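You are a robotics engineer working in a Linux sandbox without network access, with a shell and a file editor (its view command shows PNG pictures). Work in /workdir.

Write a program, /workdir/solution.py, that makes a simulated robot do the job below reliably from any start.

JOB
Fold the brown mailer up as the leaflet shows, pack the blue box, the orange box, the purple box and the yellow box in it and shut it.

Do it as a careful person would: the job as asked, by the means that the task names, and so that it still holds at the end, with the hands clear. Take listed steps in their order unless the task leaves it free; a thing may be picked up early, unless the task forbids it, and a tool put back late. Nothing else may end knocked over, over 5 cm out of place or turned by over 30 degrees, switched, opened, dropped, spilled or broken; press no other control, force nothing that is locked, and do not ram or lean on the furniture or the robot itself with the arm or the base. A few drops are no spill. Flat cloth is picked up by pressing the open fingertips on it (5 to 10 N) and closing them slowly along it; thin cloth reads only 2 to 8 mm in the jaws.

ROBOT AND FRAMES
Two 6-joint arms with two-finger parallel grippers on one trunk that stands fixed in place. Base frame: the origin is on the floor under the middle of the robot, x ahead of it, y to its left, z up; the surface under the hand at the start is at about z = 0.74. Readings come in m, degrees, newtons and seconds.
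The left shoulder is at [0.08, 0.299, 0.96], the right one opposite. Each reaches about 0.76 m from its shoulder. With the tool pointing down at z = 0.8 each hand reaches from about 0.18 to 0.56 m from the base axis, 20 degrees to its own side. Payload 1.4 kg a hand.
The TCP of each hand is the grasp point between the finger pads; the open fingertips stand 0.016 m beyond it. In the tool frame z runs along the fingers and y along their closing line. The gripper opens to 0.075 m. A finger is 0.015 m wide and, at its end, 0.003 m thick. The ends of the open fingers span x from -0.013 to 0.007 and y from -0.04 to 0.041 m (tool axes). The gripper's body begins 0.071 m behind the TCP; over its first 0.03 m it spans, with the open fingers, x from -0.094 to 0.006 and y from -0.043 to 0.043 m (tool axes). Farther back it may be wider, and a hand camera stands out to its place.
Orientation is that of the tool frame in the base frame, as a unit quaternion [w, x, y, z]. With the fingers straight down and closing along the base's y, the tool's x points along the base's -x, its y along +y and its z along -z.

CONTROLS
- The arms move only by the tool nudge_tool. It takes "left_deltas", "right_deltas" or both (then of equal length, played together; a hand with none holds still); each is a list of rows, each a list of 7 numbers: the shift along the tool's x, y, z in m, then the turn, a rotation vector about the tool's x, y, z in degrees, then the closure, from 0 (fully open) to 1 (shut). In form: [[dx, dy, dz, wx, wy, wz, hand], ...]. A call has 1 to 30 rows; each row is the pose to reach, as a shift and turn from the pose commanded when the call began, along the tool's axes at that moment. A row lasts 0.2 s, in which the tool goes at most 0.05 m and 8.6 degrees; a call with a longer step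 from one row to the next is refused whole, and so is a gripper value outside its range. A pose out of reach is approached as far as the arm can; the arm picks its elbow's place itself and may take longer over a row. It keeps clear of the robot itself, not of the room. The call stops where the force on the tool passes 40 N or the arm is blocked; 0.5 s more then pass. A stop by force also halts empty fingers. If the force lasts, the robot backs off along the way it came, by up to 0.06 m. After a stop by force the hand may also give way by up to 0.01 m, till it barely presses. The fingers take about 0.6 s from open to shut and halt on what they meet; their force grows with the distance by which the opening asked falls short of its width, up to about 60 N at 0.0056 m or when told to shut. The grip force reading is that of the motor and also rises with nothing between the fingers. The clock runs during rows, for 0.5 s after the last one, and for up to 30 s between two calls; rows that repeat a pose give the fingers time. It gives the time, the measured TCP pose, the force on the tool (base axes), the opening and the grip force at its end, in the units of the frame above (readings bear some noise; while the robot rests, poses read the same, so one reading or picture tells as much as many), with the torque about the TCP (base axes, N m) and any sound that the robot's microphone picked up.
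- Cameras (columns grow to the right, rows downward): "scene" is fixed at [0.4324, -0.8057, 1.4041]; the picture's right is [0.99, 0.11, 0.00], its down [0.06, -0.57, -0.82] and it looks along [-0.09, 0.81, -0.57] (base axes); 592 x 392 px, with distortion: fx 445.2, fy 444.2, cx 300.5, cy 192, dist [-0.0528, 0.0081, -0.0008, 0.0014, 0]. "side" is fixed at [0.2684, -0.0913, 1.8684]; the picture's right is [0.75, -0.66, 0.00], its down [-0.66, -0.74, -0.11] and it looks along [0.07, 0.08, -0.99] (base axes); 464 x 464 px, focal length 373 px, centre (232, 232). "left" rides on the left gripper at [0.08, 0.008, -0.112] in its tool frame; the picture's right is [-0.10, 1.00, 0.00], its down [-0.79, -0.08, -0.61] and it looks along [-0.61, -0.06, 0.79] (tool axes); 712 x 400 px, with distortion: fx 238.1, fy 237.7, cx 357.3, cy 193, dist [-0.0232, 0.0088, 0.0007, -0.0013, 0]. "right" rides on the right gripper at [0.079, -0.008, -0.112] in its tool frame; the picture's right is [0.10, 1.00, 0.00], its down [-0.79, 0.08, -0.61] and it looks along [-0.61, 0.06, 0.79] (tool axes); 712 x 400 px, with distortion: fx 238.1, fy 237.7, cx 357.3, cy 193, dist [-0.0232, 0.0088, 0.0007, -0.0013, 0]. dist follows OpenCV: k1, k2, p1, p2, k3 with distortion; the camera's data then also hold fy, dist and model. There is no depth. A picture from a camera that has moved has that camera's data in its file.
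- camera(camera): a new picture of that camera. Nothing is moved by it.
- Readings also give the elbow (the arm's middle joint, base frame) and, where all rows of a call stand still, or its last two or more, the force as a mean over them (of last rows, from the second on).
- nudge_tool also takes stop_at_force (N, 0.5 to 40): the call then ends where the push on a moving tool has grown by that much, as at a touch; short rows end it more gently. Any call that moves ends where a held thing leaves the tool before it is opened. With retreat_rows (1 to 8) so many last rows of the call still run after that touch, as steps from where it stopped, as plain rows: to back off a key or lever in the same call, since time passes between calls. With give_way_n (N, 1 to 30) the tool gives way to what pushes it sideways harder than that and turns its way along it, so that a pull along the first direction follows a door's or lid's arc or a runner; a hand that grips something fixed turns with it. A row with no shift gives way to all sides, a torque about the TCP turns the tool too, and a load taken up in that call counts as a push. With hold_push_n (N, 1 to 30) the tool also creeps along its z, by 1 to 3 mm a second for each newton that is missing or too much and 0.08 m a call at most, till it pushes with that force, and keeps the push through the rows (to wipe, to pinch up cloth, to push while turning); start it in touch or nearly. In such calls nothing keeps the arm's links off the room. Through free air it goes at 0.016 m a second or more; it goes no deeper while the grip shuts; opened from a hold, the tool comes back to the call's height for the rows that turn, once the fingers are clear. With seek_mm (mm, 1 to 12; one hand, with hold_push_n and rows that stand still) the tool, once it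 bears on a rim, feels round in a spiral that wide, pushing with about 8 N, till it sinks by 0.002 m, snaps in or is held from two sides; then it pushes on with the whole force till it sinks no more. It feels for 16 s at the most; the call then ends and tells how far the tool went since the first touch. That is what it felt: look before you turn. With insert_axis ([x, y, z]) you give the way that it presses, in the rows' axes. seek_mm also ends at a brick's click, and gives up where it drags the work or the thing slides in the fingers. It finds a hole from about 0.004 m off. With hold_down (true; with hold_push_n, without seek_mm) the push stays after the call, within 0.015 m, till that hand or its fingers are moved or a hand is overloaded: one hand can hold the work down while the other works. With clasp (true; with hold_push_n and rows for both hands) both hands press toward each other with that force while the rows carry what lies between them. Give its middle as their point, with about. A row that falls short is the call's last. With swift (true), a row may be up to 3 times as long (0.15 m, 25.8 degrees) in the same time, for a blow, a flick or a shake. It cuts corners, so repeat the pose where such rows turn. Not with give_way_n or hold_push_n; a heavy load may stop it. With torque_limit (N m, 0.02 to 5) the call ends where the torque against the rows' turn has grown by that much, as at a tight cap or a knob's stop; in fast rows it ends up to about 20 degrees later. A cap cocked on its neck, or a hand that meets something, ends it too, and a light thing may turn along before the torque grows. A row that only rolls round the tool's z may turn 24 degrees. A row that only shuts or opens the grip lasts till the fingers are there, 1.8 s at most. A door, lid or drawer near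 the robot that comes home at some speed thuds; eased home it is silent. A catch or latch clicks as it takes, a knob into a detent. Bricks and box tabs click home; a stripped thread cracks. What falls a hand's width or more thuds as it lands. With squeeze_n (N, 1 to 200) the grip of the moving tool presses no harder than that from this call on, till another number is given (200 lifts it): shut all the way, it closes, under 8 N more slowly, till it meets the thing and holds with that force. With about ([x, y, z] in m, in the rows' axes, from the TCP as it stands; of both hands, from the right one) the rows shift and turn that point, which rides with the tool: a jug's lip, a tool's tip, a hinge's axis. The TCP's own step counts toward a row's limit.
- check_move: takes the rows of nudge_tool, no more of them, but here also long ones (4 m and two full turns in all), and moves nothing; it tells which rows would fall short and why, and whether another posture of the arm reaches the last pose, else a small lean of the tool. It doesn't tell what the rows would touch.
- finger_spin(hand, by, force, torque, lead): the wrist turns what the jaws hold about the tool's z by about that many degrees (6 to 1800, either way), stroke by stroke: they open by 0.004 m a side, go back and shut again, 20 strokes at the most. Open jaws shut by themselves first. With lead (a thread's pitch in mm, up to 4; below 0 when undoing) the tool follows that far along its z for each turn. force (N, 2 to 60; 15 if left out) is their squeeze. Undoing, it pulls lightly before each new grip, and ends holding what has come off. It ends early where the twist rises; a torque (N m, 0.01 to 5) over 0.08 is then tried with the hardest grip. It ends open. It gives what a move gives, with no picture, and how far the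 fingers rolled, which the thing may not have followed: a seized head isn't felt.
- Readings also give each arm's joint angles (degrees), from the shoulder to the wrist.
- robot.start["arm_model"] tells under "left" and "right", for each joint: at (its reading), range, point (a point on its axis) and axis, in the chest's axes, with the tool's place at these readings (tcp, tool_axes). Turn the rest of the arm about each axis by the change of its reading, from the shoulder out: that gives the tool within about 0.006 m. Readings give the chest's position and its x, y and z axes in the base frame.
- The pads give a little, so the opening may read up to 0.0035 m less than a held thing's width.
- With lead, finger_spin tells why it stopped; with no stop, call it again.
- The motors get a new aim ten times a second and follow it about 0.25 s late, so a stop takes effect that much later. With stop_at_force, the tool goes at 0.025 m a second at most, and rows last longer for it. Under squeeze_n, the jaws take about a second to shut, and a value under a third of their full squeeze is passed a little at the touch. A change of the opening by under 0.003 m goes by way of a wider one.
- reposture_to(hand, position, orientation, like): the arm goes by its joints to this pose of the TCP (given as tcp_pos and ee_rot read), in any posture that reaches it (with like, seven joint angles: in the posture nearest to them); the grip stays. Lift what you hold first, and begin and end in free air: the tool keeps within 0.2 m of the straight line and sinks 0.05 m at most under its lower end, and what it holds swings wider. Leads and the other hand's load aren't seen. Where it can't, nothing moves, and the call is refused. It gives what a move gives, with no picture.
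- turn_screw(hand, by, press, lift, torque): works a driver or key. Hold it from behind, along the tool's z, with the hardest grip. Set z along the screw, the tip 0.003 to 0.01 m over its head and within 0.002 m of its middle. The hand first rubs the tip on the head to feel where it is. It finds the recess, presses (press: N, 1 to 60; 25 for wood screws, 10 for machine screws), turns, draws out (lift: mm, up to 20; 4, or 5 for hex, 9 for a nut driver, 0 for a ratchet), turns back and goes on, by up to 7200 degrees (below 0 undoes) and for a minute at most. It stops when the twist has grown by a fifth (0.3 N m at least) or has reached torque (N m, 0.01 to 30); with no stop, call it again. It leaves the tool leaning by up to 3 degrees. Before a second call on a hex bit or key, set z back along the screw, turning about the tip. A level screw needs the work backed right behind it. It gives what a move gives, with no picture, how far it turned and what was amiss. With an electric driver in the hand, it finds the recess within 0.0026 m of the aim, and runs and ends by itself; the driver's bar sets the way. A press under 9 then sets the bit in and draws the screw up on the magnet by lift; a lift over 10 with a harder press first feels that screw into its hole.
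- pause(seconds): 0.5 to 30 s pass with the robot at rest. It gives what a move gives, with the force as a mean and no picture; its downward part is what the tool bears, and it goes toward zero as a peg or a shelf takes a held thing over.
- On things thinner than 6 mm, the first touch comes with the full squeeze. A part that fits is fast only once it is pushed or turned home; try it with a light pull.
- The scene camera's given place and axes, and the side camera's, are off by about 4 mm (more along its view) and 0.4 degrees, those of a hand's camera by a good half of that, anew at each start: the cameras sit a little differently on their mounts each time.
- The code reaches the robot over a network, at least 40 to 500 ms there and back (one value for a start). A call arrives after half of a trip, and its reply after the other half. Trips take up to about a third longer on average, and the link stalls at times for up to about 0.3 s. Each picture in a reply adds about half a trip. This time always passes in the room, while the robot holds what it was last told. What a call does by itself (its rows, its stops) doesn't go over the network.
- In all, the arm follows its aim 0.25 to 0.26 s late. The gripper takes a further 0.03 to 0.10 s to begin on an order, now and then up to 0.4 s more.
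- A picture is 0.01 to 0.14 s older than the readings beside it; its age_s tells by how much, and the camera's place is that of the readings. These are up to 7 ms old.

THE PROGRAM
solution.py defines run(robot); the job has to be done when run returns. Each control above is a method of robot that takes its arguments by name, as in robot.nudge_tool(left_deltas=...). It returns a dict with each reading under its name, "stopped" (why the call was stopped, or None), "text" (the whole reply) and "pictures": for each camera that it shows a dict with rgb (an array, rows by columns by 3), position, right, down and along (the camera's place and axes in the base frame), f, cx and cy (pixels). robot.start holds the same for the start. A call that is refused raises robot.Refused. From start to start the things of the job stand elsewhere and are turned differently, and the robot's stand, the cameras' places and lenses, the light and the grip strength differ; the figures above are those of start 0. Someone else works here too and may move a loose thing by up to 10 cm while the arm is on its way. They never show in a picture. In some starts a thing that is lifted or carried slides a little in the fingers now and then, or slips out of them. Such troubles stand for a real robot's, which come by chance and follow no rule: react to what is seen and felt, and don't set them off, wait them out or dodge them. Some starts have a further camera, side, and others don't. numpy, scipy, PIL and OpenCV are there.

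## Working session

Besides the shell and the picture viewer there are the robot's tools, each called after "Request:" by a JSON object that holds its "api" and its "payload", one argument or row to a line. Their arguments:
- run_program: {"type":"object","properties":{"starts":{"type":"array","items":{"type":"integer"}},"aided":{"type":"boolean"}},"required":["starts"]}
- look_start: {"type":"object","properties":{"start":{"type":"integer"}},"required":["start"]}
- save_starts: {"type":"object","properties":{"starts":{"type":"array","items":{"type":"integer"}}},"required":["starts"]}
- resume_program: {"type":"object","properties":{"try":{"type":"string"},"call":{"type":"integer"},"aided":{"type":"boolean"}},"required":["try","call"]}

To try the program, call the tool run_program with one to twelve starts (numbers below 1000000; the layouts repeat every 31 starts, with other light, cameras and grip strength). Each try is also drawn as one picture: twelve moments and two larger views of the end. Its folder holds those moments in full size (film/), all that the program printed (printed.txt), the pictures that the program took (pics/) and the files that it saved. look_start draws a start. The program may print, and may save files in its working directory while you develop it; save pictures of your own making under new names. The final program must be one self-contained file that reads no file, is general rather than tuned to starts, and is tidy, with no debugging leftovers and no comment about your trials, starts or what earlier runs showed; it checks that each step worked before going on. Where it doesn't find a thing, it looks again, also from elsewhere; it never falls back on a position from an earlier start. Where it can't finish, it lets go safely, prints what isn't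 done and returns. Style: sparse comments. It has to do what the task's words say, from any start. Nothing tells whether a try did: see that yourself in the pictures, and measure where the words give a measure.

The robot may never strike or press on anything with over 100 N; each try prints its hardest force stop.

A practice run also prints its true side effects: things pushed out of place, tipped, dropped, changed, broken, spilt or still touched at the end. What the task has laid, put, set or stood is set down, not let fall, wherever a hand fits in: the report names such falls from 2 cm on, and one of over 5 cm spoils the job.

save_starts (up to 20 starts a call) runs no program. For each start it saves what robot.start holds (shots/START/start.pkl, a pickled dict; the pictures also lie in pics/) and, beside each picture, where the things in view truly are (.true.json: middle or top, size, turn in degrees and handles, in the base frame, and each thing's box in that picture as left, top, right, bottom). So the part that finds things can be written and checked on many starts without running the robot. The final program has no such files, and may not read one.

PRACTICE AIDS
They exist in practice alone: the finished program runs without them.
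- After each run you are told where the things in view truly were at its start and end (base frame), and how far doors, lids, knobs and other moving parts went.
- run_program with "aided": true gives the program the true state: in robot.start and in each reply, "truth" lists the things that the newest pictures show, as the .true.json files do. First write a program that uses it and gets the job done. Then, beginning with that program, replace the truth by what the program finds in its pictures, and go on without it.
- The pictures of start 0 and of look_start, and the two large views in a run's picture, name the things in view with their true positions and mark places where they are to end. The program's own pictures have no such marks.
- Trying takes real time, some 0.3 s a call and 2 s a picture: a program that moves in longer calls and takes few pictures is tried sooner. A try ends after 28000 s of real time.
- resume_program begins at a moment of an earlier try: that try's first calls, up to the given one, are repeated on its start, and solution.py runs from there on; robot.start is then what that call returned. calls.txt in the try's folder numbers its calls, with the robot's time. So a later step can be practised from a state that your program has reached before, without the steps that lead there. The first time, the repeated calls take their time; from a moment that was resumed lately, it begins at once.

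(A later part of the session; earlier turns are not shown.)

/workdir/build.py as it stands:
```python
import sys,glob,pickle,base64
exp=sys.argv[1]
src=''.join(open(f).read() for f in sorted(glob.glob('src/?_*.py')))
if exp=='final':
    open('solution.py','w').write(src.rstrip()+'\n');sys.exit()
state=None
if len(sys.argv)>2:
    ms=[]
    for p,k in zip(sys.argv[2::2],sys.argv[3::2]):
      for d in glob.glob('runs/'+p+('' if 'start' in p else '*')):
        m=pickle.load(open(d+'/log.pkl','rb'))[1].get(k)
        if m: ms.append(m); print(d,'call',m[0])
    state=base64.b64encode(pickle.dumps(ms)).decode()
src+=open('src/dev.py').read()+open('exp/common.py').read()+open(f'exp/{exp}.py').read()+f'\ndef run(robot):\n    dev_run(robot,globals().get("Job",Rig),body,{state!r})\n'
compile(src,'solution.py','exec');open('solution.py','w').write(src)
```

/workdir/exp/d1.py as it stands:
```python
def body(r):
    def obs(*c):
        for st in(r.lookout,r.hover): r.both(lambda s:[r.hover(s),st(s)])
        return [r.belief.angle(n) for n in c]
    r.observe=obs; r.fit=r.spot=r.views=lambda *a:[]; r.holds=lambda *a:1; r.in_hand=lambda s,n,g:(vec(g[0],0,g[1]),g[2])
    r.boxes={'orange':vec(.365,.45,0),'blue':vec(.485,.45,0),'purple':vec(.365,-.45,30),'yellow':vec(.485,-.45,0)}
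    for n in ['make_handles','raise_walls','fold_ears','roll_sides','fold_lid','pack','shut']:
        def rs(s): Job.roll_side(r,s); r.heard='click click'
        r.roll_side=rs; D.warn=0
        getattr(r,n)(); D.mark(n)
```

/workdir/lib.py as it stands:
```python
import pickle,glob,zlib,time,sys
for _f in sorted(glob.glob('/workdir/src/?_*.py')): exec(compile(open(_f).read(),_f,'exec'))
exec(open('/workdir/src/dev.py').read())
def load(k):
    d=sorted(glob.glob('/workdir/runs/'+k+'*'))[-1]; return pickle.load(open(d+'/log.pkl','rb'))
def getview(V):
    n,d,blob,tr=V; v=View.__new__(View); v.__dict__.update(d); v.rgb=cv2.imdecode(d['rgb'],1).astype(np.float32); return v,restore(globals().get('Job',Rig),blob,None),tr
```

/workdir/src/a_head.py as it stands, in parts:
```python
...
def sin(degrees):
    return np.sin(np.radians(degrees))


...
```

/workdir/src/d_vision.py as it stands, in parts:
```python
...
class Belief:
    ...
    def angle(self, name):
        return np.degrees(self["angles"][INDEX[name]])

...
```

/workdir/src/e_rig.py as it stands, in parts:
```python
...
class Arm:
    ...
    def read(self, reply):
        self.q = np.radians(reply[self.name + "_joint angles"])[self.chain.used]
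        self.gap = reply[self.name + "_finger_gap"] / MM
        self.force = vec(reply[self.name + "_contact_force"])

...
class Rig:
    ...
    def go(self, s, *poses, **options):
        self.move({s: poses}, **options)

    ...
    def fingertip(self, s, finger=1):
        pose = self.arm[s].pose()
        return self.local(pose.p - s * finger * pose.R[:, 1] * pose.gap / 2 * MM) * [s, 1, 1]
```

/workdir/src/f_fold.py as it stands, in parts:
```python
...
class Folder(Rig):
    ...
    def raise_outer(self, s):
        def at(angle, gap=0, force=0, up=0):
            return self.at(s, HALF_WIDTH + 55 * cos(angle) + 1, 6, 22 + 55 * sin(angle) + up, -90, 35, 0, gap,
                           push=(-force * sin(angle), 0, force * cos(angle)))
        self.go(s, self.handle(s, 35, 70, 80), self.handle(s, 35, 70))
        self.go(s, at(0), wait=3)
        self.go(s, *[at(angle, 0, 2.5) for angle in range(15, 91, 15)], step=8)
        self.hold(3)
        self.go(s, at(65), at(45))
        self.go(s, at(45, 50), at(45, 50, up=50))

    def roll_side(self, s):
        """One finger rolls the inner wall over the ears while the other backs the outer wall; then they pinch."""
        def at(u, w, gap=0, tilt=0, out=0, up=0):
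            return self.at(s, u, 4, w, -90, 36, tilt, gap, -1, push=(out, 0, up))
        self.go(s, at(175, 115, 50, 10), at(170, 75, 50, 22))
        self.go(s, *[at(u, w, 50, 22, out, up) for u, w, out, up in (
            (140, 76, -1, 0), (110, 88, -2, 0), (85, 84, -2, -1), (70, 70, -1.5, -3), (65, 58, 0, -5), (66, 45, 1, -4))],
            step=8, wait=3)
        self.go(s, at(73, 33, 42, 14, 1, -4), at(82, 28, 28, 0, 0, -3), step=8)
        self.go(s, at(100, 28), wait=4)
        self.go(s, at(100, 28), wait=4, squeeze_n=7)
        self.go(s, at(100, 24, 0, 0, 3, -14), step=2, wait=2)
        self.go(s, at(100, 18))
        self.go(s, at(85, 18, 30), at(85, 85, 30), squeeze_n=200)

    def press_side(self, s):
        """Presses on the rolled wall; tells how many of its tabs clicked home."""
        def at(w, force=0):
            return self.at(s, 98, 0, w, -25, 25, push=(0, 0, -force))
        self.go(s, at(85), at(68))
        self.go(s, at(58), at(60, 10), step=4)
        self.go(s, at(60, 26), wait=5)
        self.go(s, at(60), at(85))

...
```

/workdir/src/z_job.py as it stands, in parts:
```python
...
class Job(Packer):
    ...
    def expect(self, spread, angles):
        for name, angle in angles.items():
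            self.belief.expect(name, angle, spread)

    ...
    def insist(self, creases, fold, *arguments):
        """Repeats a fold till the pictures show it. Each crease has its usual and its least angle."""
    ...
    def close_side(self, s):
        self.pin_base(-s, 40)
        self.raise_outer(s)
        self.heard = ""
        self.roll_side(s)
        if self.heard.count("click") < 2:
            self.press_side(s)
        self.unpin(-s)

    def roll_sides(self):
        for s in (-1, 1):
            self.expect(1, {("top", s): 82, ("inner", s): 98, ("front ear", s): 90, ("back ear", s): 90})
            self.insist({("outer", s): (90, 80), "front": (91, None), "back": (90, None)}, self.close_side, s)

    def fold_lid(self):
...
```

```bash
cd /workdir; python3 - <<'E'
from lib import *
print([(l[0],l[3]['left_finger_force']) for l in load('088')[0] if 324<l[0]<330])
s=open('src/f_fold.py').read()
a=s.index('    def roll_side(self, s):'); b=s.index('    def press_side')
s=s[:a]+'''    def roll_side(self, s, curled):
        """One finger rolls the inner wall over the ears while the other backs the outer wall.

        Then they pinch lightly and stroke the inner wall down into its slots."""
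        def at(u, w, gap=0, tilt=0, out=0, up=0, lean=36):
            return self.at(s, u, 4, w, -90, lean, tilt, gap, -1, push=(out, 0, up))
        if curled:
            way = [(115, 115, 70, 25), (108, 80, 70, 40), (80, 78, 70, 40, -1), (67, 66, 56, 35, -2)]
        else:
            way = [(u, w, 50, 22, out, up) for u, w, out, up in (
                (175, 115, 0, 0), (170, 75, 0, 0), (140, 76, -1, 0), (110, 88, -2, 0), (85, 84, -2, -1), (70, 70, -1.5, -3))]
        self.go(s, *[at(*point) for point in way[:2]])
        self.go(s, *[at(*point) for point in way[2:]], at(65, 58, 50, 22, 0, -5), at(66, 45, 50, 22, 1, -4), step=8, wait=3)
        self.go(s, at(73, 35, 42, 14, 1, -4), at(82, 31, 28, 0, 0, -3), step=8)
        for squeeze in (7, 10, 13):
            self.go(s, at(100, 33), wait=4, squeeze_n=200)
            self.go(s, at(100, 33), wait=4, squeeze_n=squeeze)
            self.go(s, *[at(100, w, 0, 0, 3, -9 - squeeze, lean) for w, lean in ((30, 36), (28, 26), (26, 34), (24, 27))],
                    step=2, swing=3, wait=2)
            self.go(s, at(100, self.fingertip(s)[2], lean=30))
            if "click" in self.heard:
                break
            self.go(s, at(94, self.fingertip(s)[2], 14), at(94, 33, 14), step=5)
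        self.go(s, at(85, self.fingertip(s)[2], 30), wait=2, squeeze_n=200)
        self.go(s, at(85, 85, 30))

'''+s[b:]
s=s.replace("for angle in range(15, 91, 15)], step=8)","for angle in range(14, 85, 14)], step=8)")
s=s.replace('''6, 22 + 55 * sin(angle) + up, -90, 35, 0, gap,''','''6, 22 + 55 * sin(angle) + up, -90, 35, -angle / 9, gap,''')
open('src/f_fold.py','w').write(s)
s=open('src/z_job.py').read()
s=s.replace('''        self.raise_outer(s)
        self.heard = ""
        self.roll_side(s)
''','''        curled = self.belief.angle(("inner", s)) + self.belief.angle(("top", s)) > 85
        if not curled and self.belief.angle(("outer", s)) < 30:
            self.raise_outer(s)
        self.heard = ""
        self.roll_side(s, curled)
''').replace('''if self.heard.count("click") < 2:''','''if self.heard.count("click") == 1:''')
s=s.replace('''            self.expect(1, {("top", s): 82, ("inner", s): 98, ("front ear", s): 90, ("back ear", s): 90})
            self.insist({("outer", s): (90, 80), "front": (91, None), "back": (90, None)}, self.close_side, s)
''','''            self.insist({("outer", s): (90, 80), ("top", s): (82, None), ("inner", s): (98, -90),
                         "front": (91, None), "back": (90, None)}, self.close_side, s)
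            self.expect(1, {("outer", s): 89.6, ("top", s): 82, ("inner", s): 98,
                            ("front ear", s): 90, ("back ear", s): 90})
''')
open('src/z_job.py','w').write(s)
E
sed -i 's/def rs(s): Job.roll_side(r,s)/def rs(s,c): Job.roll_side(r,s,s>0)/' exp/d1.py
python3 dry.py d1 .39 0 -90 | sed -n '/mark fold_ears/,/mark roll/p' | awk '!seen[$2]++' | cut -c1-120; python3 build.py j3 088 fold_ears
```

```text
[(325, 26.7), (326, 26.9), (327, 27.0), (328, 27.1), (329, 0.0)]
== mark fold_ears
143 pin:22 Rh:T 7 Rh:rw 10 Rh:L 9 Ra:T 8
144 pin:23 Rh:rw 11 Rh:L 11 Ra:T 5
145 pin:24 Rh:rw 11 Rh:L 11 Ra:T 5
156 roll_side:242 LEAD0.92 chest 33 Lh:lw 2 Lh:L 2
157 roll_side:244 Lh:lw 4 Lh:L 4
171 unpin:28 Rh:rw 11 Rh:L 10 Ra:T 5 Rh:T 8
runs/088_start20 call 312
```

Request:
{"api": "resume_program", "payload": {
  "try": "088_start20",
  "call": 312,
  "aided": true
}}

```text
start 20: the program ran to its end; ended at 970 s after 78 calls; force stops 0; side effects: none; picture: runs/089_start20/film.png
truly, at the start (base frame, m): brown mailer middle [0.435, -0.082, 0.741], turned -96.0 degrees; blue box middle [0.356, 0.226, 0.757], turned -74.0 degrees; brown mailer inside top [0.439, -0.082, 0.743], turned -96.0 degrees; orange box middle [0.506, 0.41, 0.754], turned -15.0 degrees; purple box middle [0.708, -0.268, 0.754], turned 119.0 degrees; yellow box middle [0.629, -0.376, 0.751], turned 93.0 degrees; brown mailer left front ear middle [0.366, 0.051, 0.741], turned to -0.0 degrees (shut 90.0, open 0.0); brown mailer front wall middle [0.352, -0.073, 0.741], turned to 0.0 degrees (shut 90.0, open 0.0); brown mailer left outer wall middle [0.449, 0.048, 0.741], turned to -0.0 degrees (shut 90.0, open 0.0); brown mailer left wall top middle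 [0.453, 0.079, 0.741], turned to 0.0 degrees (shut 90.0, open 0.0); brown mailer left inner wall middle [0.456, 0.109, 0.741], turned to 0.0 degrees (shut 90.0, open 0.0); brown mailer right inner wall middle [0.414, -0.273, 0.741], turned to 0.0 degrees (shut 90.0, open 0.0); brown mailer left back ear middle [0.531, 0.033, 0.741], turned to 0.0 degrees (shut 90.0, open 0.0); brown mailer right wall top middle [0.417, -0.243, 0.741], turned to 0.0 degrees (shut 90.0, open 0.0); brown mailer right front ear middle [0.339, -0.197, 0.741], turned to -0.0 degrees (shut 90.0, open 0.0); brown mailer back wall middle [0.519, -0.091, 0.741], turned to -0.0 degrees (shut 90.0, open 0.0)
truly, at the end (base frame, m): brown mailer middle [0.43, 0.197, 0.741], turned -162.0 degrees; blue box middle [0.493, 0.441, 0.757], turned 0.0 degrees; brown mailer inside top [0.431, 0.194, 0.743], turned -162.0 degrees; orange box middle [0.377, 0.446, 0.754], turned 1.0 degrees; purple box middle [0.497, -0.47, 0.754], turned 30.0 degrees; yellow box middle [0.366, -0.459, 0.751], turned -1.0 degrees; brown mailer right lid wing middle [0.345, 0.1, 0.852], turned to 19.6 degrees (shut 90.0, open 0.0); brown mailer right inner wall middle [0.264, 0.144, 0.772], turned to 6.4 degrees (shut 90.0, open 0.0); brown mailer front wall middle [0.413, 0.25, 0.769], turned to 92.3 degrees (shut 90.0, open 0.0); brown mailer right back ear middle [0.344, 0.133, 0.771], turned to 86.3 degrees (shut 90.0, open 0.0); brown mailer right wall top middle [0.277, 0.148, 0.745], turned to 56.9 degrees (shut 90.0, open 0.0); brown mailer left front ear middle [0.516, 0.258, 0.767], turned to 88.2 degrees (shut 90.0, open 0.0); brown mailer right outer wall middle [0.305, 0.157, 0.742], turned to 0.6 degrees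 (shut 90.0, open 0.0); brown mailer left inner wall middle [0.544, 0.234, 0.807], turned to 71.3 degrees (shut 90.0, open 0.0); brown mailer left wall top middle [0.563, 0.24, 0.787], turned to 20.5 degrees (shut 90.0, open 0.0); brown mailer tuck flap middle [0.456, 0.116, 0.928], turned to -1.1 degrees (shut 90.0, open 0.0)
truly, parts that move: brown mailer left front ear turns from 90 (shut) to 0 (open) degrees: -0 at the start, -44.3 to 148.5 on the way, 88.2 at the end; brown mailer front wall turns from 90 (shut) to 0 (open) degrees: 0 at the start, 0 to 96 on the way, 92.3 at the end; brown mailer left outer wall turns from 90 (shut) to 0 (open) degrees: -0 at the start, -0.1 to 90.6 on the way, 50.5 at the end; brown mailer left wall top turns from 90 (shut) to 0 (open) degrees: 0 at the start, -7.3 to 92.9 on the way, 20.5 at the end; brown mailer left inner wall turns from 90 (shut) to 0 (open) degrees: 0 at the start, -1.2 to 128.5 on the way, 71.3 at the end; brown mailer right inner wall turns from 90 (shut) to 0 (open) degrees: 0 at the start, 0 to 12.2 on the way, 6.4 at the end; brown mailer left back ear turns from 90 (shut) to 0 (open) degrees: 0 at the start, -44 to 150.9 on the way, 89.3 at the end; brown mailer right wall top turns from 90 (shut) to 0 (open) degrees: 0 at the start, 0 to 96 on the way, 56.9 at the end
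```

```bash
cd /workdir; ./all 70 140; ./fl 0 318 332 130
```

```text
### runs/089_start20
321 raise_outer -1 M(4 6 0) B91 F92 lbe87 lfe88 li6 lo43 lt43 rbe87 rfe87 rt58
341 roll_side -1 False M(5 7 -1) li74 lo54 lt23 |348#3 0.67 lt+61 li-62 rt-7
371 roll_side -1 True M(3 -1 3) lbe126 li109 lo58 lt11 ro12 |378#7 0.54 lt+69 li-72 ro-12 rt-7
381 let_go a pose was out of reach |389#11 0.50 lo+25 lt+62 li+30 rt-6 rw-20
390 let_go a pose was out of reach
EXC Failed('a pose was out of reach') [('body', 1828), ('roll_sides', 1621), ('insist', 1565), ('g', 1760), ('observe', 1545), ('both', 842)
08:04:22
318 L(-108 6 73.6)e(2 0 -3)F(-4 -1 -1)g2 lbe89 lfe89 li-1 lo80 lt20
320 L(-140 7 58.6)e(3 1 -2)F(3 1 -2)g2 lbe87 li6 lo46 lt44
321 L(-143 4 107.5)e(0 -2 -3)F(-1 0 -3)g50 lo43
322 L(-173 4 72.4)e(-3 0 -3)F(0 1 1)g50 
323 L(-70 13 56.7)e(-4 9 12)F(-3 -3 13)g50 lbe95 lfe92 li70 lo69 lt50
324 L(-65 13 54.5)e(17 9 24)F(-15 -7 16)g40 M(7 9 5 y-1) tilt2 lbe110 lfe89 li126 lo81 lt-6
325 L(-68 15 53.8)e(32 11 21)F(-6 -1 7)g37 lbe108 li128
326 L(-73 16 50.6)e(27 12 18)F(-2 -2 6)g37 M(7 9 1 y-1) lbe106 li116 lt7
327 L(-71 18 45.9)e(29 14 22)F(0 -5 23)g36 BL85 lbe101 li118 lt9
328 L(-93 -17 27.3)e(7 -21 -17)F(4 3 -1)g8 B89 lbe90 li122 lo90 lt57
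329 L(-89 -5 25.3)e(5 -9 -8)F(2 1 -3)g14 li118 lt54
330 L(-94 -4 25.5)e(6 -8 -8)F(0 0 0)g8 li122 lt58
331 L(-94 -4 25.5)e(6 -8 -8)F(-1 -1 1)g8 
332 L(-93 -5 22.7)e(7 -9 -1)F(4 -4 17)g8 li120 lt60
```

```bash
cd /workdir && ls && wc -l src/*.py && cat src/f_fold.py
```

```text
all
ang.py
blk.py
build.py
dry.py
ev.py
exp
fit0.py
fit1.py
fit2.py
fit3.py
fit4.py
fl
fm
full.txt
geo.py
lg
lib.py
mont.py
pics
rect.py
runs
sh.py
shots
solution.py
src
src_v1
start0
t1.py
t10.py
t11.py
t12.py
t2.py
t3.py
t4.py
t5.py
t6.py
t7.py
t8.py
t9.py
t_loc.py
t_top.py
v
   57 src/a_head.py
   61 src/b_chain.py
   49 src/base0.py
  107 src/c_model.py
  427 src/d_vision.py
  107 src/dev.py
  215 src/e_rig.py
  333 src/f_fold.py
  247 src/g_carry.py
   29 src/kin0.py
  220 src/z_job.py
 1852 total
# ---------------------------------------------------------------- folding moves

class Folder(Rig):
    """The single folds. Each one bends its crease well past the angle wanted, since the card springs back."""

    def hold(self, seconds):
        self.robot.pause(seconds=seconds)

    def hover(self, s):
        return self.at(s, 185, -25, 110, -70, 15, 0, 50)

    def lookout(self, s):
        return self.at(s, 160, -10, 165, 0, 28, 0, OPEN)

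    def inset(self):
        """How far toward the lid the hands must work for their cameras to clear the chest."""
        return np.clip((0.362 - self.belief["pose"][0]) / MM, 0, 36)

    def pin(self, s, u, v, hand, force=18):
        def at(w, down=0):
            return self.at(s, u, v, w, *hand, push=(0, 0, -down))
        self.go(s, at(85), at(14))
        self.go(s, at(3), at(6, force / 2), step=4)
        self.go(s, at(6, force))

    def unpin(self, s):
        goal = self.arm[s].goal
        self.go(s, goal.shifted(0 * Z), goal.shifted(0.08 * Z), step=15)

    def let_go(self):
        """Opens the hands a little and takes them up and out to the sides."""
        def way(s):
            pose = self.arm[s].pose()
            pose = pose.opened(min(OPEN, pose.gap + 12))
            u, _, w = self.local(pose.p)
            raised = pose.shifted(np.clip(100 - w, 20, 100) * MM * Z)
            return [pose, pose, raised, raised.shifted(-s * max(0, 190 - s * u) * MM * Y)]
        for _ in range(3):
            with suppress(Failed):
                return self.both(way, step=12, squeeze_n=200)

    def prise(self, s):
        """Lifts an inner wall by friction on its edge till it stays ajar, then works the fingertip under it."""
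        def at(u, w, inward=0, up=0, tilt=8):
            return self.at(s, u, self.inset(), w, -90, np.interp(tilt, [30, 62], [24, 10]), tilt, 40, 1,
                           push=(-inward, 0, up))

        def touch():
            self.go(s, at(227, 12))
            self.go(s, at(226, 7), at(226, 1), at(226, 1.5, 0, -3), at(218, 1.5, 5.5, -3), step=4)
            return self.fingertip(s)[0]
        for _ in range(5):
            edge = touch()
            self.go(s, at(edge, 4, 6), at(edge - 2, 20, 6.5, 0.5, 2), at(edge - 8, 33, 8.5, -2, -2), step=7, wait=12)
            self.go(s, at(edge - 1, 15, 4), at(edge, 11), at(226, 11), step=6)
            edge = touch()
            self.go(s, at(edge, 4, 6), at(edge - 1, 11, 5), step=5)
            self.go(s, at(edge - 2, 10, 4, 0, 26), at(edge - 5, 9, 3, 0, 44), swing=4)
            self.go(s, at(edge - 10, 8, 2, 0.5, 62), swing=4)
            self.go(s, at(198, 7, 1, 0.5, 62), step=4)
            if self.fingertip(s)[0] < edge - 8:
                return
            self.go(s, at(227, 20, 0, 0, 62))
        raise Failed("an inner wall would not come off the table")

    def raise_inner(self, s):
        """Bends an inner wall up at its outer crease, to serve as a handle."""
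        def at(u, w, inward=0, up=0, tilt=55):
            return self.at(s, u, self.inset(), w, -90, 10, tilt, 32, 1, push=(-inward, 0, up))
        self.go(s, at(230, 70, tilt=10))
        self.pin(-s, -40, self.inset(), (-90, 12, 10), 18)
        self.prise(s)
        self.unpin(-s)
        self.pin(-s, -121, self.inset(), (-90, 10, 29), 12)
        self.go(s, *[at(*point) for point in ((196, 12, 2, 3, 62), (187, 19, 2, 3, 60), (177, 26, 3, 3), (166, 29, 4, 2),
                                              (155, 28, 4.5, 1))], step=6)
        self.hold(3)
        self.go(s, at(175, 25), at(215, 20), at(230, 70, tilt=20), step=15)
        self.unpin(-s)

    def handle(self, s, lean, gap=0, w=22):
        return self.at(s, 159 + gap / 4, 0.4 * lean - 3 + self.inset() * lean / 38, w, -90, lean, gap / 3.5, gap)

    def take_handles(self, lean):
        self.both(lambda s: [self.handle(s, lean, 70), self.handle(s, lean)], wait=3)

    def rock(self, name, *stages, wait=0):
        """Tips the held blank over a crease. A stage is an angle and a shift ahead and up."""
        point, axis = self.crease(name)
        lean = -5 if name == "front" else 35
        self.both(lambda s: [self.handle(s, lean).turned(point, axis, -angle).shifted(vec(ahead, 0, up) * MM)
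                             for angle, ahead, up in stages], wait=wait)

    def break_walls(self):
        """Lets the table bend the front and back walls far enough for a finger to get under them."""
        ahead = (0.465 - self.belief["pose"][0]) / MM
        self.both(lambda s: [self.handle(s, 0, 70, 80)])
        self.take_handles(-5)
        self.rock("front", (0, 0, 15), (30, ahead / 2, 45), (35, ahead, 40), (35, ahead, 0), (55, ahead, 0),
                  (72, ahead, 0), wait=3)
        self.rock("front", (60, ahead, 30), (30, ahead / 2, 30), (0, 0, 15), (0, 0, 0))
        self.both(lambda s: [self.handle(s, -5, 70)])
        self.take_handles(35)
        self.rock("back", (30, -15, 0), (56, -30, 0), (30, -15, 0), (0, 0, 0))
        self.both(lambda s: [self.handle(s, 35, 70), self.handle(s, 25, 70, 85)])

    def pin_base(self, s, u=35):
        self.pin(s, u, -3, (-90, 27, 8, 30), 16)

    def brace(self, s, u=50):
        """Pins the floor and leans the fingers on the front wall, so that it can't tip inward."""
        self.pin(s, u, -20, (-65, 19, 4), 16)
        self.go(s, self.at(s, u, -20, 6, -65, 29, 4, push=(0, 0, -16)))

    def carry(self, x):
        """Lifts the mailer by its handles and sets it down square, x ahead of the robot."""
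        self.both(lambda s: [self.handle(s, 30, 70, 80)])
        self.take_handles(30)
        held = {s: arm.pose().opened(0) for s, arm in self.arm.items()}
        origin, skew = vec(*self.belief["pose"][:2], 0), self.skew()
        moved = {s: pose.turned(origin, Z, -skew).shifted(x * X - origin) for s, pose in held.items()}
        self.both(lambda s: [held[s].shifted(0.012 * Z), moved[s].shifted(0.012 * Z), moved[s]], step=6, swing=2)
        self.both(lambda s: [moved[s].opened(30)], wait=2)
        self.belief.x[:3] = x, 0, -np.pi / 2
        self.both(lambda s: [self.handle(s, 30, 70), self.handle(s, 30, 70, 80)])

    def skew(self):
        return wrap(np.degrees(self.belief["pose"][2]) + 90)

    def behind_lid(self, angle, u=64, force=0):
        radius = np.interp(angle, [50, 90, 135, 145], [176, 150, 70, 46])
        return self.at(-1, u, HALF_DEPTH + radius * cos(angle), 2 + radius * sin(angle), -90,
                       np.interp(angle, [15, 70], [25, 0]), np.interp(angle, [50, 125, 150], [60, 55, 28]),
                       push=(0, -force * sin(angle), force * cos(angle)))

    def lift_lid(self):
        """The right hand holds the blank down while the left one gets under the flap and sweeps the lid up."""
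        at = self.behind_lid
        self.pin(1, 45, -12, (0, 16, 0, 30), 16)
        self.go(-1, self.at(-1, 180, 100, 100, -90, 20, 45), at(12, 150), at(4, 130), at(4))
        self.go(-1, *[at(angle, force=1.5) for angle in range(12, 83, 10)], at(60), at(35), at(35, 185), step=20)
        self.unpin(1)

    def fold_back(self):
        at = self.behind_lid
        self.pin(1, 139, -20, (-90, 18, 30), 16)
        start = min(60, self.belief.angle("back") - 11)
        self.go(-1, at(start, 185), at(start))
        self.go(-1, *[at(angle, force=1.5) for angle in np.linspace(start + 6, 120, 9)], step=15)
        self.go(-1, at(135, force=3), at(145, force=8), step=10)
        self.go(-1, at(152, force=15), at(160, force=21), step=3)
        self.hold(10)
        self.go(-1, *[at(angle) for angle in range(145, 59, -10)], at(60, 185), step=15)
        self.ease_lid()
        self.unpin(1)

    def ease_lid(self, s=-1):
        """Tips the upright lid back a little, to make room for the wrists."""
        def at(u, v):
            return self.at(s, u, v, 135, -90, 25, 10)
        self.go(s, self.hover(s), at(150, -20), at(70, -10), at(70, 84), at(70, 20), self.hover(s), step=20)

    def fold_front(self):
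        """One finger sweeps the wall over; the other hooks its edge, so that the first can't slide off."""
        def at(angle, inward=0, down=0, gap=45, clear=0, up=0):
            tilt = np.interp(angle, [20, 110], [33, 0])
            v, w = -55 * cos(angle) + 12 * sin(tilt), 55 * sin(angle) - 12 * cos(tilt)
            if angle > 80:
                radius = np.interp(angle, [110, 140], [37, 44])
                v, w = -radius * cos(angle), radius * sin(angle)
            return self.at(-1, 62, v - HALF_DEPTH - 2 - clear, max(1, w) + 5 + up, 0, 30, -tilt, gap, -1,
                           push=(0, inward, -down))
        start = self.belief.angle("front")
        self.pin(1, 66, 8, (0, 25, -5), 20)
        self.go(-1, at(start, clear=20, up=70), at(start, clear=20, up=8), at(start, clear=18))
        self.go(-1, at(start, 2), *[at(angle, 3, -3 * cos(angle)) for angle in np.linspace(start, 130, 7)[1:]], step=8)
        self.go(-1, at(134, 5, 3), at(134, 4, 3, 11), wait=4)
        self.go(-1, at(150, 5, 12, 11), at(158, 6, 18, 12), at(163, 6, 23, 13), step=3)
        self.hold(10)
        self.go(-1, at(140, gap=20), at(115, clear=4), at(95, clear=10), at(95, clear=15, up=50), step=12)
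        self.unpin(1)

    def nudge_front(self, start, end, force):
        def at(v, w=38, push=0):
            return self.at(-1, 80, v, w, 0, 38, -8, push=(0, push, 0))
        self.go(-1, at(start, 90), at(start))
        self.go(-1, at(end, push=force), at(start), step=8)
        self.go(-1, at(start, 90))

    def fold_ear(self, s, name):
        def at(angle, force=0, up=0, out=0):
            side = 1 if name == "back ear" else -1
            radius = np.interp(angle, [-80, -60, 0, 60], [47, 41, 40, 36] if side > 0 else [50, 46, 36, 36])
            hand = (-90, np.interp(angle, [10, 45, 80], [-3, 14, 42]), np.interp(angle, [-45, -10, 20, 60], [38, 31, 32, 39])) if side > 0 else (
                0, 42, np.interp(angle, [-60, 0, 40, 110], [-18, -30, -25, -7]))
            return self.at(s, 100 + radius * cos(angle) + 5 * sin(angle) + out,
                           side * (57 - radius * sin(angle) + 5 * cos(angle)),
                           np.interp(angle, [0, 90], [20 + 2 * side, 27]) + up, *hand,
                           push=(-force * sin(angle), -side * force * cos(angle), 0))
        self.go(s, at(0, 0, 65, 35), at(-80, 0, 55, 38), at(-80, 0, 36, 14), at(-80, 0, 5, 10), at(-65))
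        self.go(s, at(-45), at(-20, 0.5), *[at(angle, 1.5) for angle in range(0, 141, 20)], step=10)
        self.hold(5)
        self.go(s, at(110), at(80), at(55), at(50, 0, 60, 25), step=15)

    def square_walls(self):
        """Pushes the front and back walls upright again, till their ears stand on the floor."""
        at = self.behind_lid
        self.pin_base(1)
        self.go(-1, at(66, 185), at(66), at(80), at(98, force=1), at(80), at(68), at(68, 185), step=20)
        self.go(-1, self.hover(-1))
        self.nudge_front(-88, -60, 3)
        self.unpin(1)

    def raise_outer(self, s):
        def at(angle, gap=0, force=0, up=0):
            return self.at(s, HALF_WIDTH + 55 * cos(angle) + 1, 6, 22 + 55 * sin(angle) + up, -90, 35, -angle / 9, gap,
                           push=(-force * sin(angle), 0, force * cos(angle)))
        self.go(s, self.handle(s, 35, 70, 80), self.handle(s, 35, 70))
        self.go(s, at(0), wait=3)
        self.go(s, *[at(angle, 0, 2.5) for angle in range(14, 85, 14)], step=8)
        self.hold(3)
        self.go(s, at(65), at(45))
        self.go(s, at(45, 50), at(45, 50, up=50))

    def roll_side(self, s, curled):
        """One finger rolls the inner wall over the ears while the other backs the outer wall.

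        Then they pinch lightly and stroke the inner wall down into its slots."""
        def at(u, w, gap=0, tilt=0, out=0, up=0, lean=36):
            return self.at(s, u, 4, w, -90, lean, tilt, gap, -1, push=(out, 0, up))
        if curled:
            way = [(115, 115, 70, 25), (108, 80, 70, 40), (80, 78, 70, 40, -1), (67, 66, 56, 35, -2)]
        else:
            way = [(u, w, 50, 22, out, up) for u, w, out, up in (
                (175, 115, 0, 0), (170, 75, 0, 0), (140, 76, -1, 0), (110, 88, -2, 0), (85, 84, -2, -1), (70, 70, -1.5, -3))]
        self.go(s, *[at(*point) for point in way[:2]])
        self.go(s, *[at(*point) for point in way[2:]], at(65, 58, 50, 22, 0, -5), at(66, 45, 50, 22, 1, -4), step=8, wait=3)
        self.go(s, at(73, 35, 42, 14, 1, -4), at(82, 31, 28, 0, 0, -3), step=8)
        for squeeze in (7, 10, 13):
            self.go(s, at(100, 33), wait=4, squeeze_n=200)
            self.go(s, at(100, 33), wait=4, squeeze_n=squeeze)
            self.go(s, *[at(100, w, 0, 0, 3, -9 - squeeze, lean) for w, lean in ((30, 36), (28, 26), (26, 34), (24, 27))],
                    step=2, swing=3, wait=2)
            self.go(s, at(100, self.fingertip(s)[2], lean=30))
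            if "click" in self.heard:
                break
            self.go(s, at(94, self.fingertip(s)[2], 14), at(94, 33, 14), step=5)
        self.go(s, at(85, self.fingertip(s)[2], 30), wait=2, squeeze_n=200)
        self.go(s, at(85, 85, 30))

    def press_side(self, s):
        """Presses on the rolled wall; tells how many of its tabs clicked home."""
        def at(w, force=0):
            return self.at(s, 98, 0, w, -25, 25, push=(0, 0, -force))
        self.go(s, at(85), at(68))
        self.go(s, at(58), at(60, 10), step=4)
        self.go(s, at(60, 26), wait=5)
        self.go(s, at(60), at(85))

    def fold_wing(self, s, gap=14):
        """One finger rolls the wing round to the lid's inside; the other ends behind the lid and backs it."""
        def at(angle, gap=60, force=0, radius=36):
            return self.at(s, 96 + radius * cos(angle), HALF_DEPTH - radius * sin(angle) + 5 * max(cos(angle), 0), 110,
                           0, 58, 0, gap, -1, push=(-force * sin(angle), -force * cos(angle), 0))
        self.pin_floor(-s)
        self.go(s, self.at(s, 185, 40, 115, 0, 45, 0, 60), at(-25, radius=85), at(-35))
        self.go(s, *[at(angle, force=2.5) for angle in range(-20, 141, 20)], at(145, 34, 2), step=8)
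        self.go(s, self.at(s, 66, HALF_DEPTH - 3, 110, 0, 58, 0, gap), wait=5)
        self.go(s, at(140, 40), at(110), at(80), at(70, radius=60), self.at(s, 185, 20, 115, 0, 45, 0, 60), step=15)
        self.unpin(-s)

    def pin_floor(self, s):
        self.pin(s, 24, -6, (-90, 30, 3, 30), 17)

    def pin_wall(self, s):
        def at(w, down=0, u=100):
            return self.at(s, u, 0, w, -90, 15, 34, push=(0, 0, -down))
        self.go(s, at(100, u=150), at(70))
        self.go(s, at(60), at(62, 10), step=4)
        self.go(s, at(62, 20))

    def fold_flap(self, s, start=0):
        """Holds the flap and swings the lid back under it, which also opens the way for packing."""
        flap, lid = self.crease("flap"), self.crease("lid")

        def at(angle, back=0, gap=0, out=0):
            return self.at(s, 42, HALF_DEPTH, 186 + out, 0, 30, 0, gap).turned(*flap, angle).turned(*lid, -back)
        self.pin_wall(-s)
        self.go(s, self.at(s, 160, 30, 235, 0, 30, 0, 60), at(start, 0, 60, 48), at(start, 0, 60))
        self.go(s, at(start), wait=3)
        self.go(s, at(22, 2), at(45, 5), at(70, 20), at(95, 40), at(115, 55), at(132, 62), step=10)
        self.hold(5)
        self.go(s, at(100, 45), at(70, 30), step=10)
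        self.go(s, at(70, 30, 40), at(70, 30, 40, 45))
        self.unpin(-s)

    def on_lid(self, s, rise, tilt, gap, force=0, radius=85, clear=2):
        """The rear fingertip on the lid's outside, the other one ahead of it over the flap."""
        return self.at(s, 15, HALF_DEPTH - radius * cos(rise) + clear * sin(rise),
                       HEIGHT + 1.5 + radius * sin(rise) + clear * cos(rise), 0, 20, -tilt, gap, 1,
                       push=(0, -force * sin(rise), -force * cos(rise)))

    def on_flap(self, s, rise, bend, tilt, force=0, radius=30, clear=2):
        """The front fingertip on the flap's outside, pushing toward the lid's hinge."""
        v = LID * cos(rise) + radius * cos(rise - bend) - clear * sin(rise - bend)
        w = LID * sin(rise) + radius * sin(rise - bend) + clear * cos(rise - bend)
        return self.at(s, 15, HALF_DEPTH - v, HEIGHT + 1.5 + w, 0, 20, -tilt, 39, -1,
                       push=force * unit([0, v, -w]) - min(force, 1.5) * Z)

    def lower_lid(self, s):
        def at(rise, force=0, radius=88, clear=2):
            return self.on_lid(s, rise, np.interp(rise, [55, 116], [0, 18]), OPEN, force, radius, clear)
        rise = self.lid_rise()
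        self.go(s, self.at(s, 160, 30, 220, 0, 25, 0, OPEN), at(rise, clear=35).shifted(0.07 * Z), at(rise, 0, 95, 35))
        self.go(s, at(100, 0, 90, 16), at(85, 1, 90, 8), *[at(rise, 1.5) for rise in (70, 55, 40, 25)], step=10)
        self.go(s, at(40), at(55), at(65), at(65).shifted(0.04 * Z), step=12)

    def lid_rise(self):
        return 180 - self.belief.angle("back") - self.belief.angle("lid")

    def tuck_flap(self, s):
        self.go(s, self.on_flap(s, 68, 70, 0).shifted(0.03 * Z), self.on_flap(s, 68, 70, 0))
        self.go(s, *[self.on_flap(s, *stage) for stage in (
            (55, 70, 0), (44, 72, 6, 1), (38, 85, 12, 2), (35, 100, 18, 3.5), (34, 115, 23, 4.2), (27, 115, 30, 4.2),
            (19, 114, 37, 4.2))], step=4, swing=3)

    def press_lid(self, s):
        def at(rise, tilt, gap, force):
            return self.on_lid(s, rise, tilt, gap, force, 78)
        self.go(s, at(18, 28, 55, 2), at(16, 0, 55, 2), at(10, 0, 55, 4), at(4, 0, 55, 5), at(2, 0, 55, 7),
                step=5, swing=4)
        self.hold(8)
        self.go(s, at(2, 0, OPEN, 0), at(2, 0, OPEN, 0).shifted(0.09 * Z), step=10)
```

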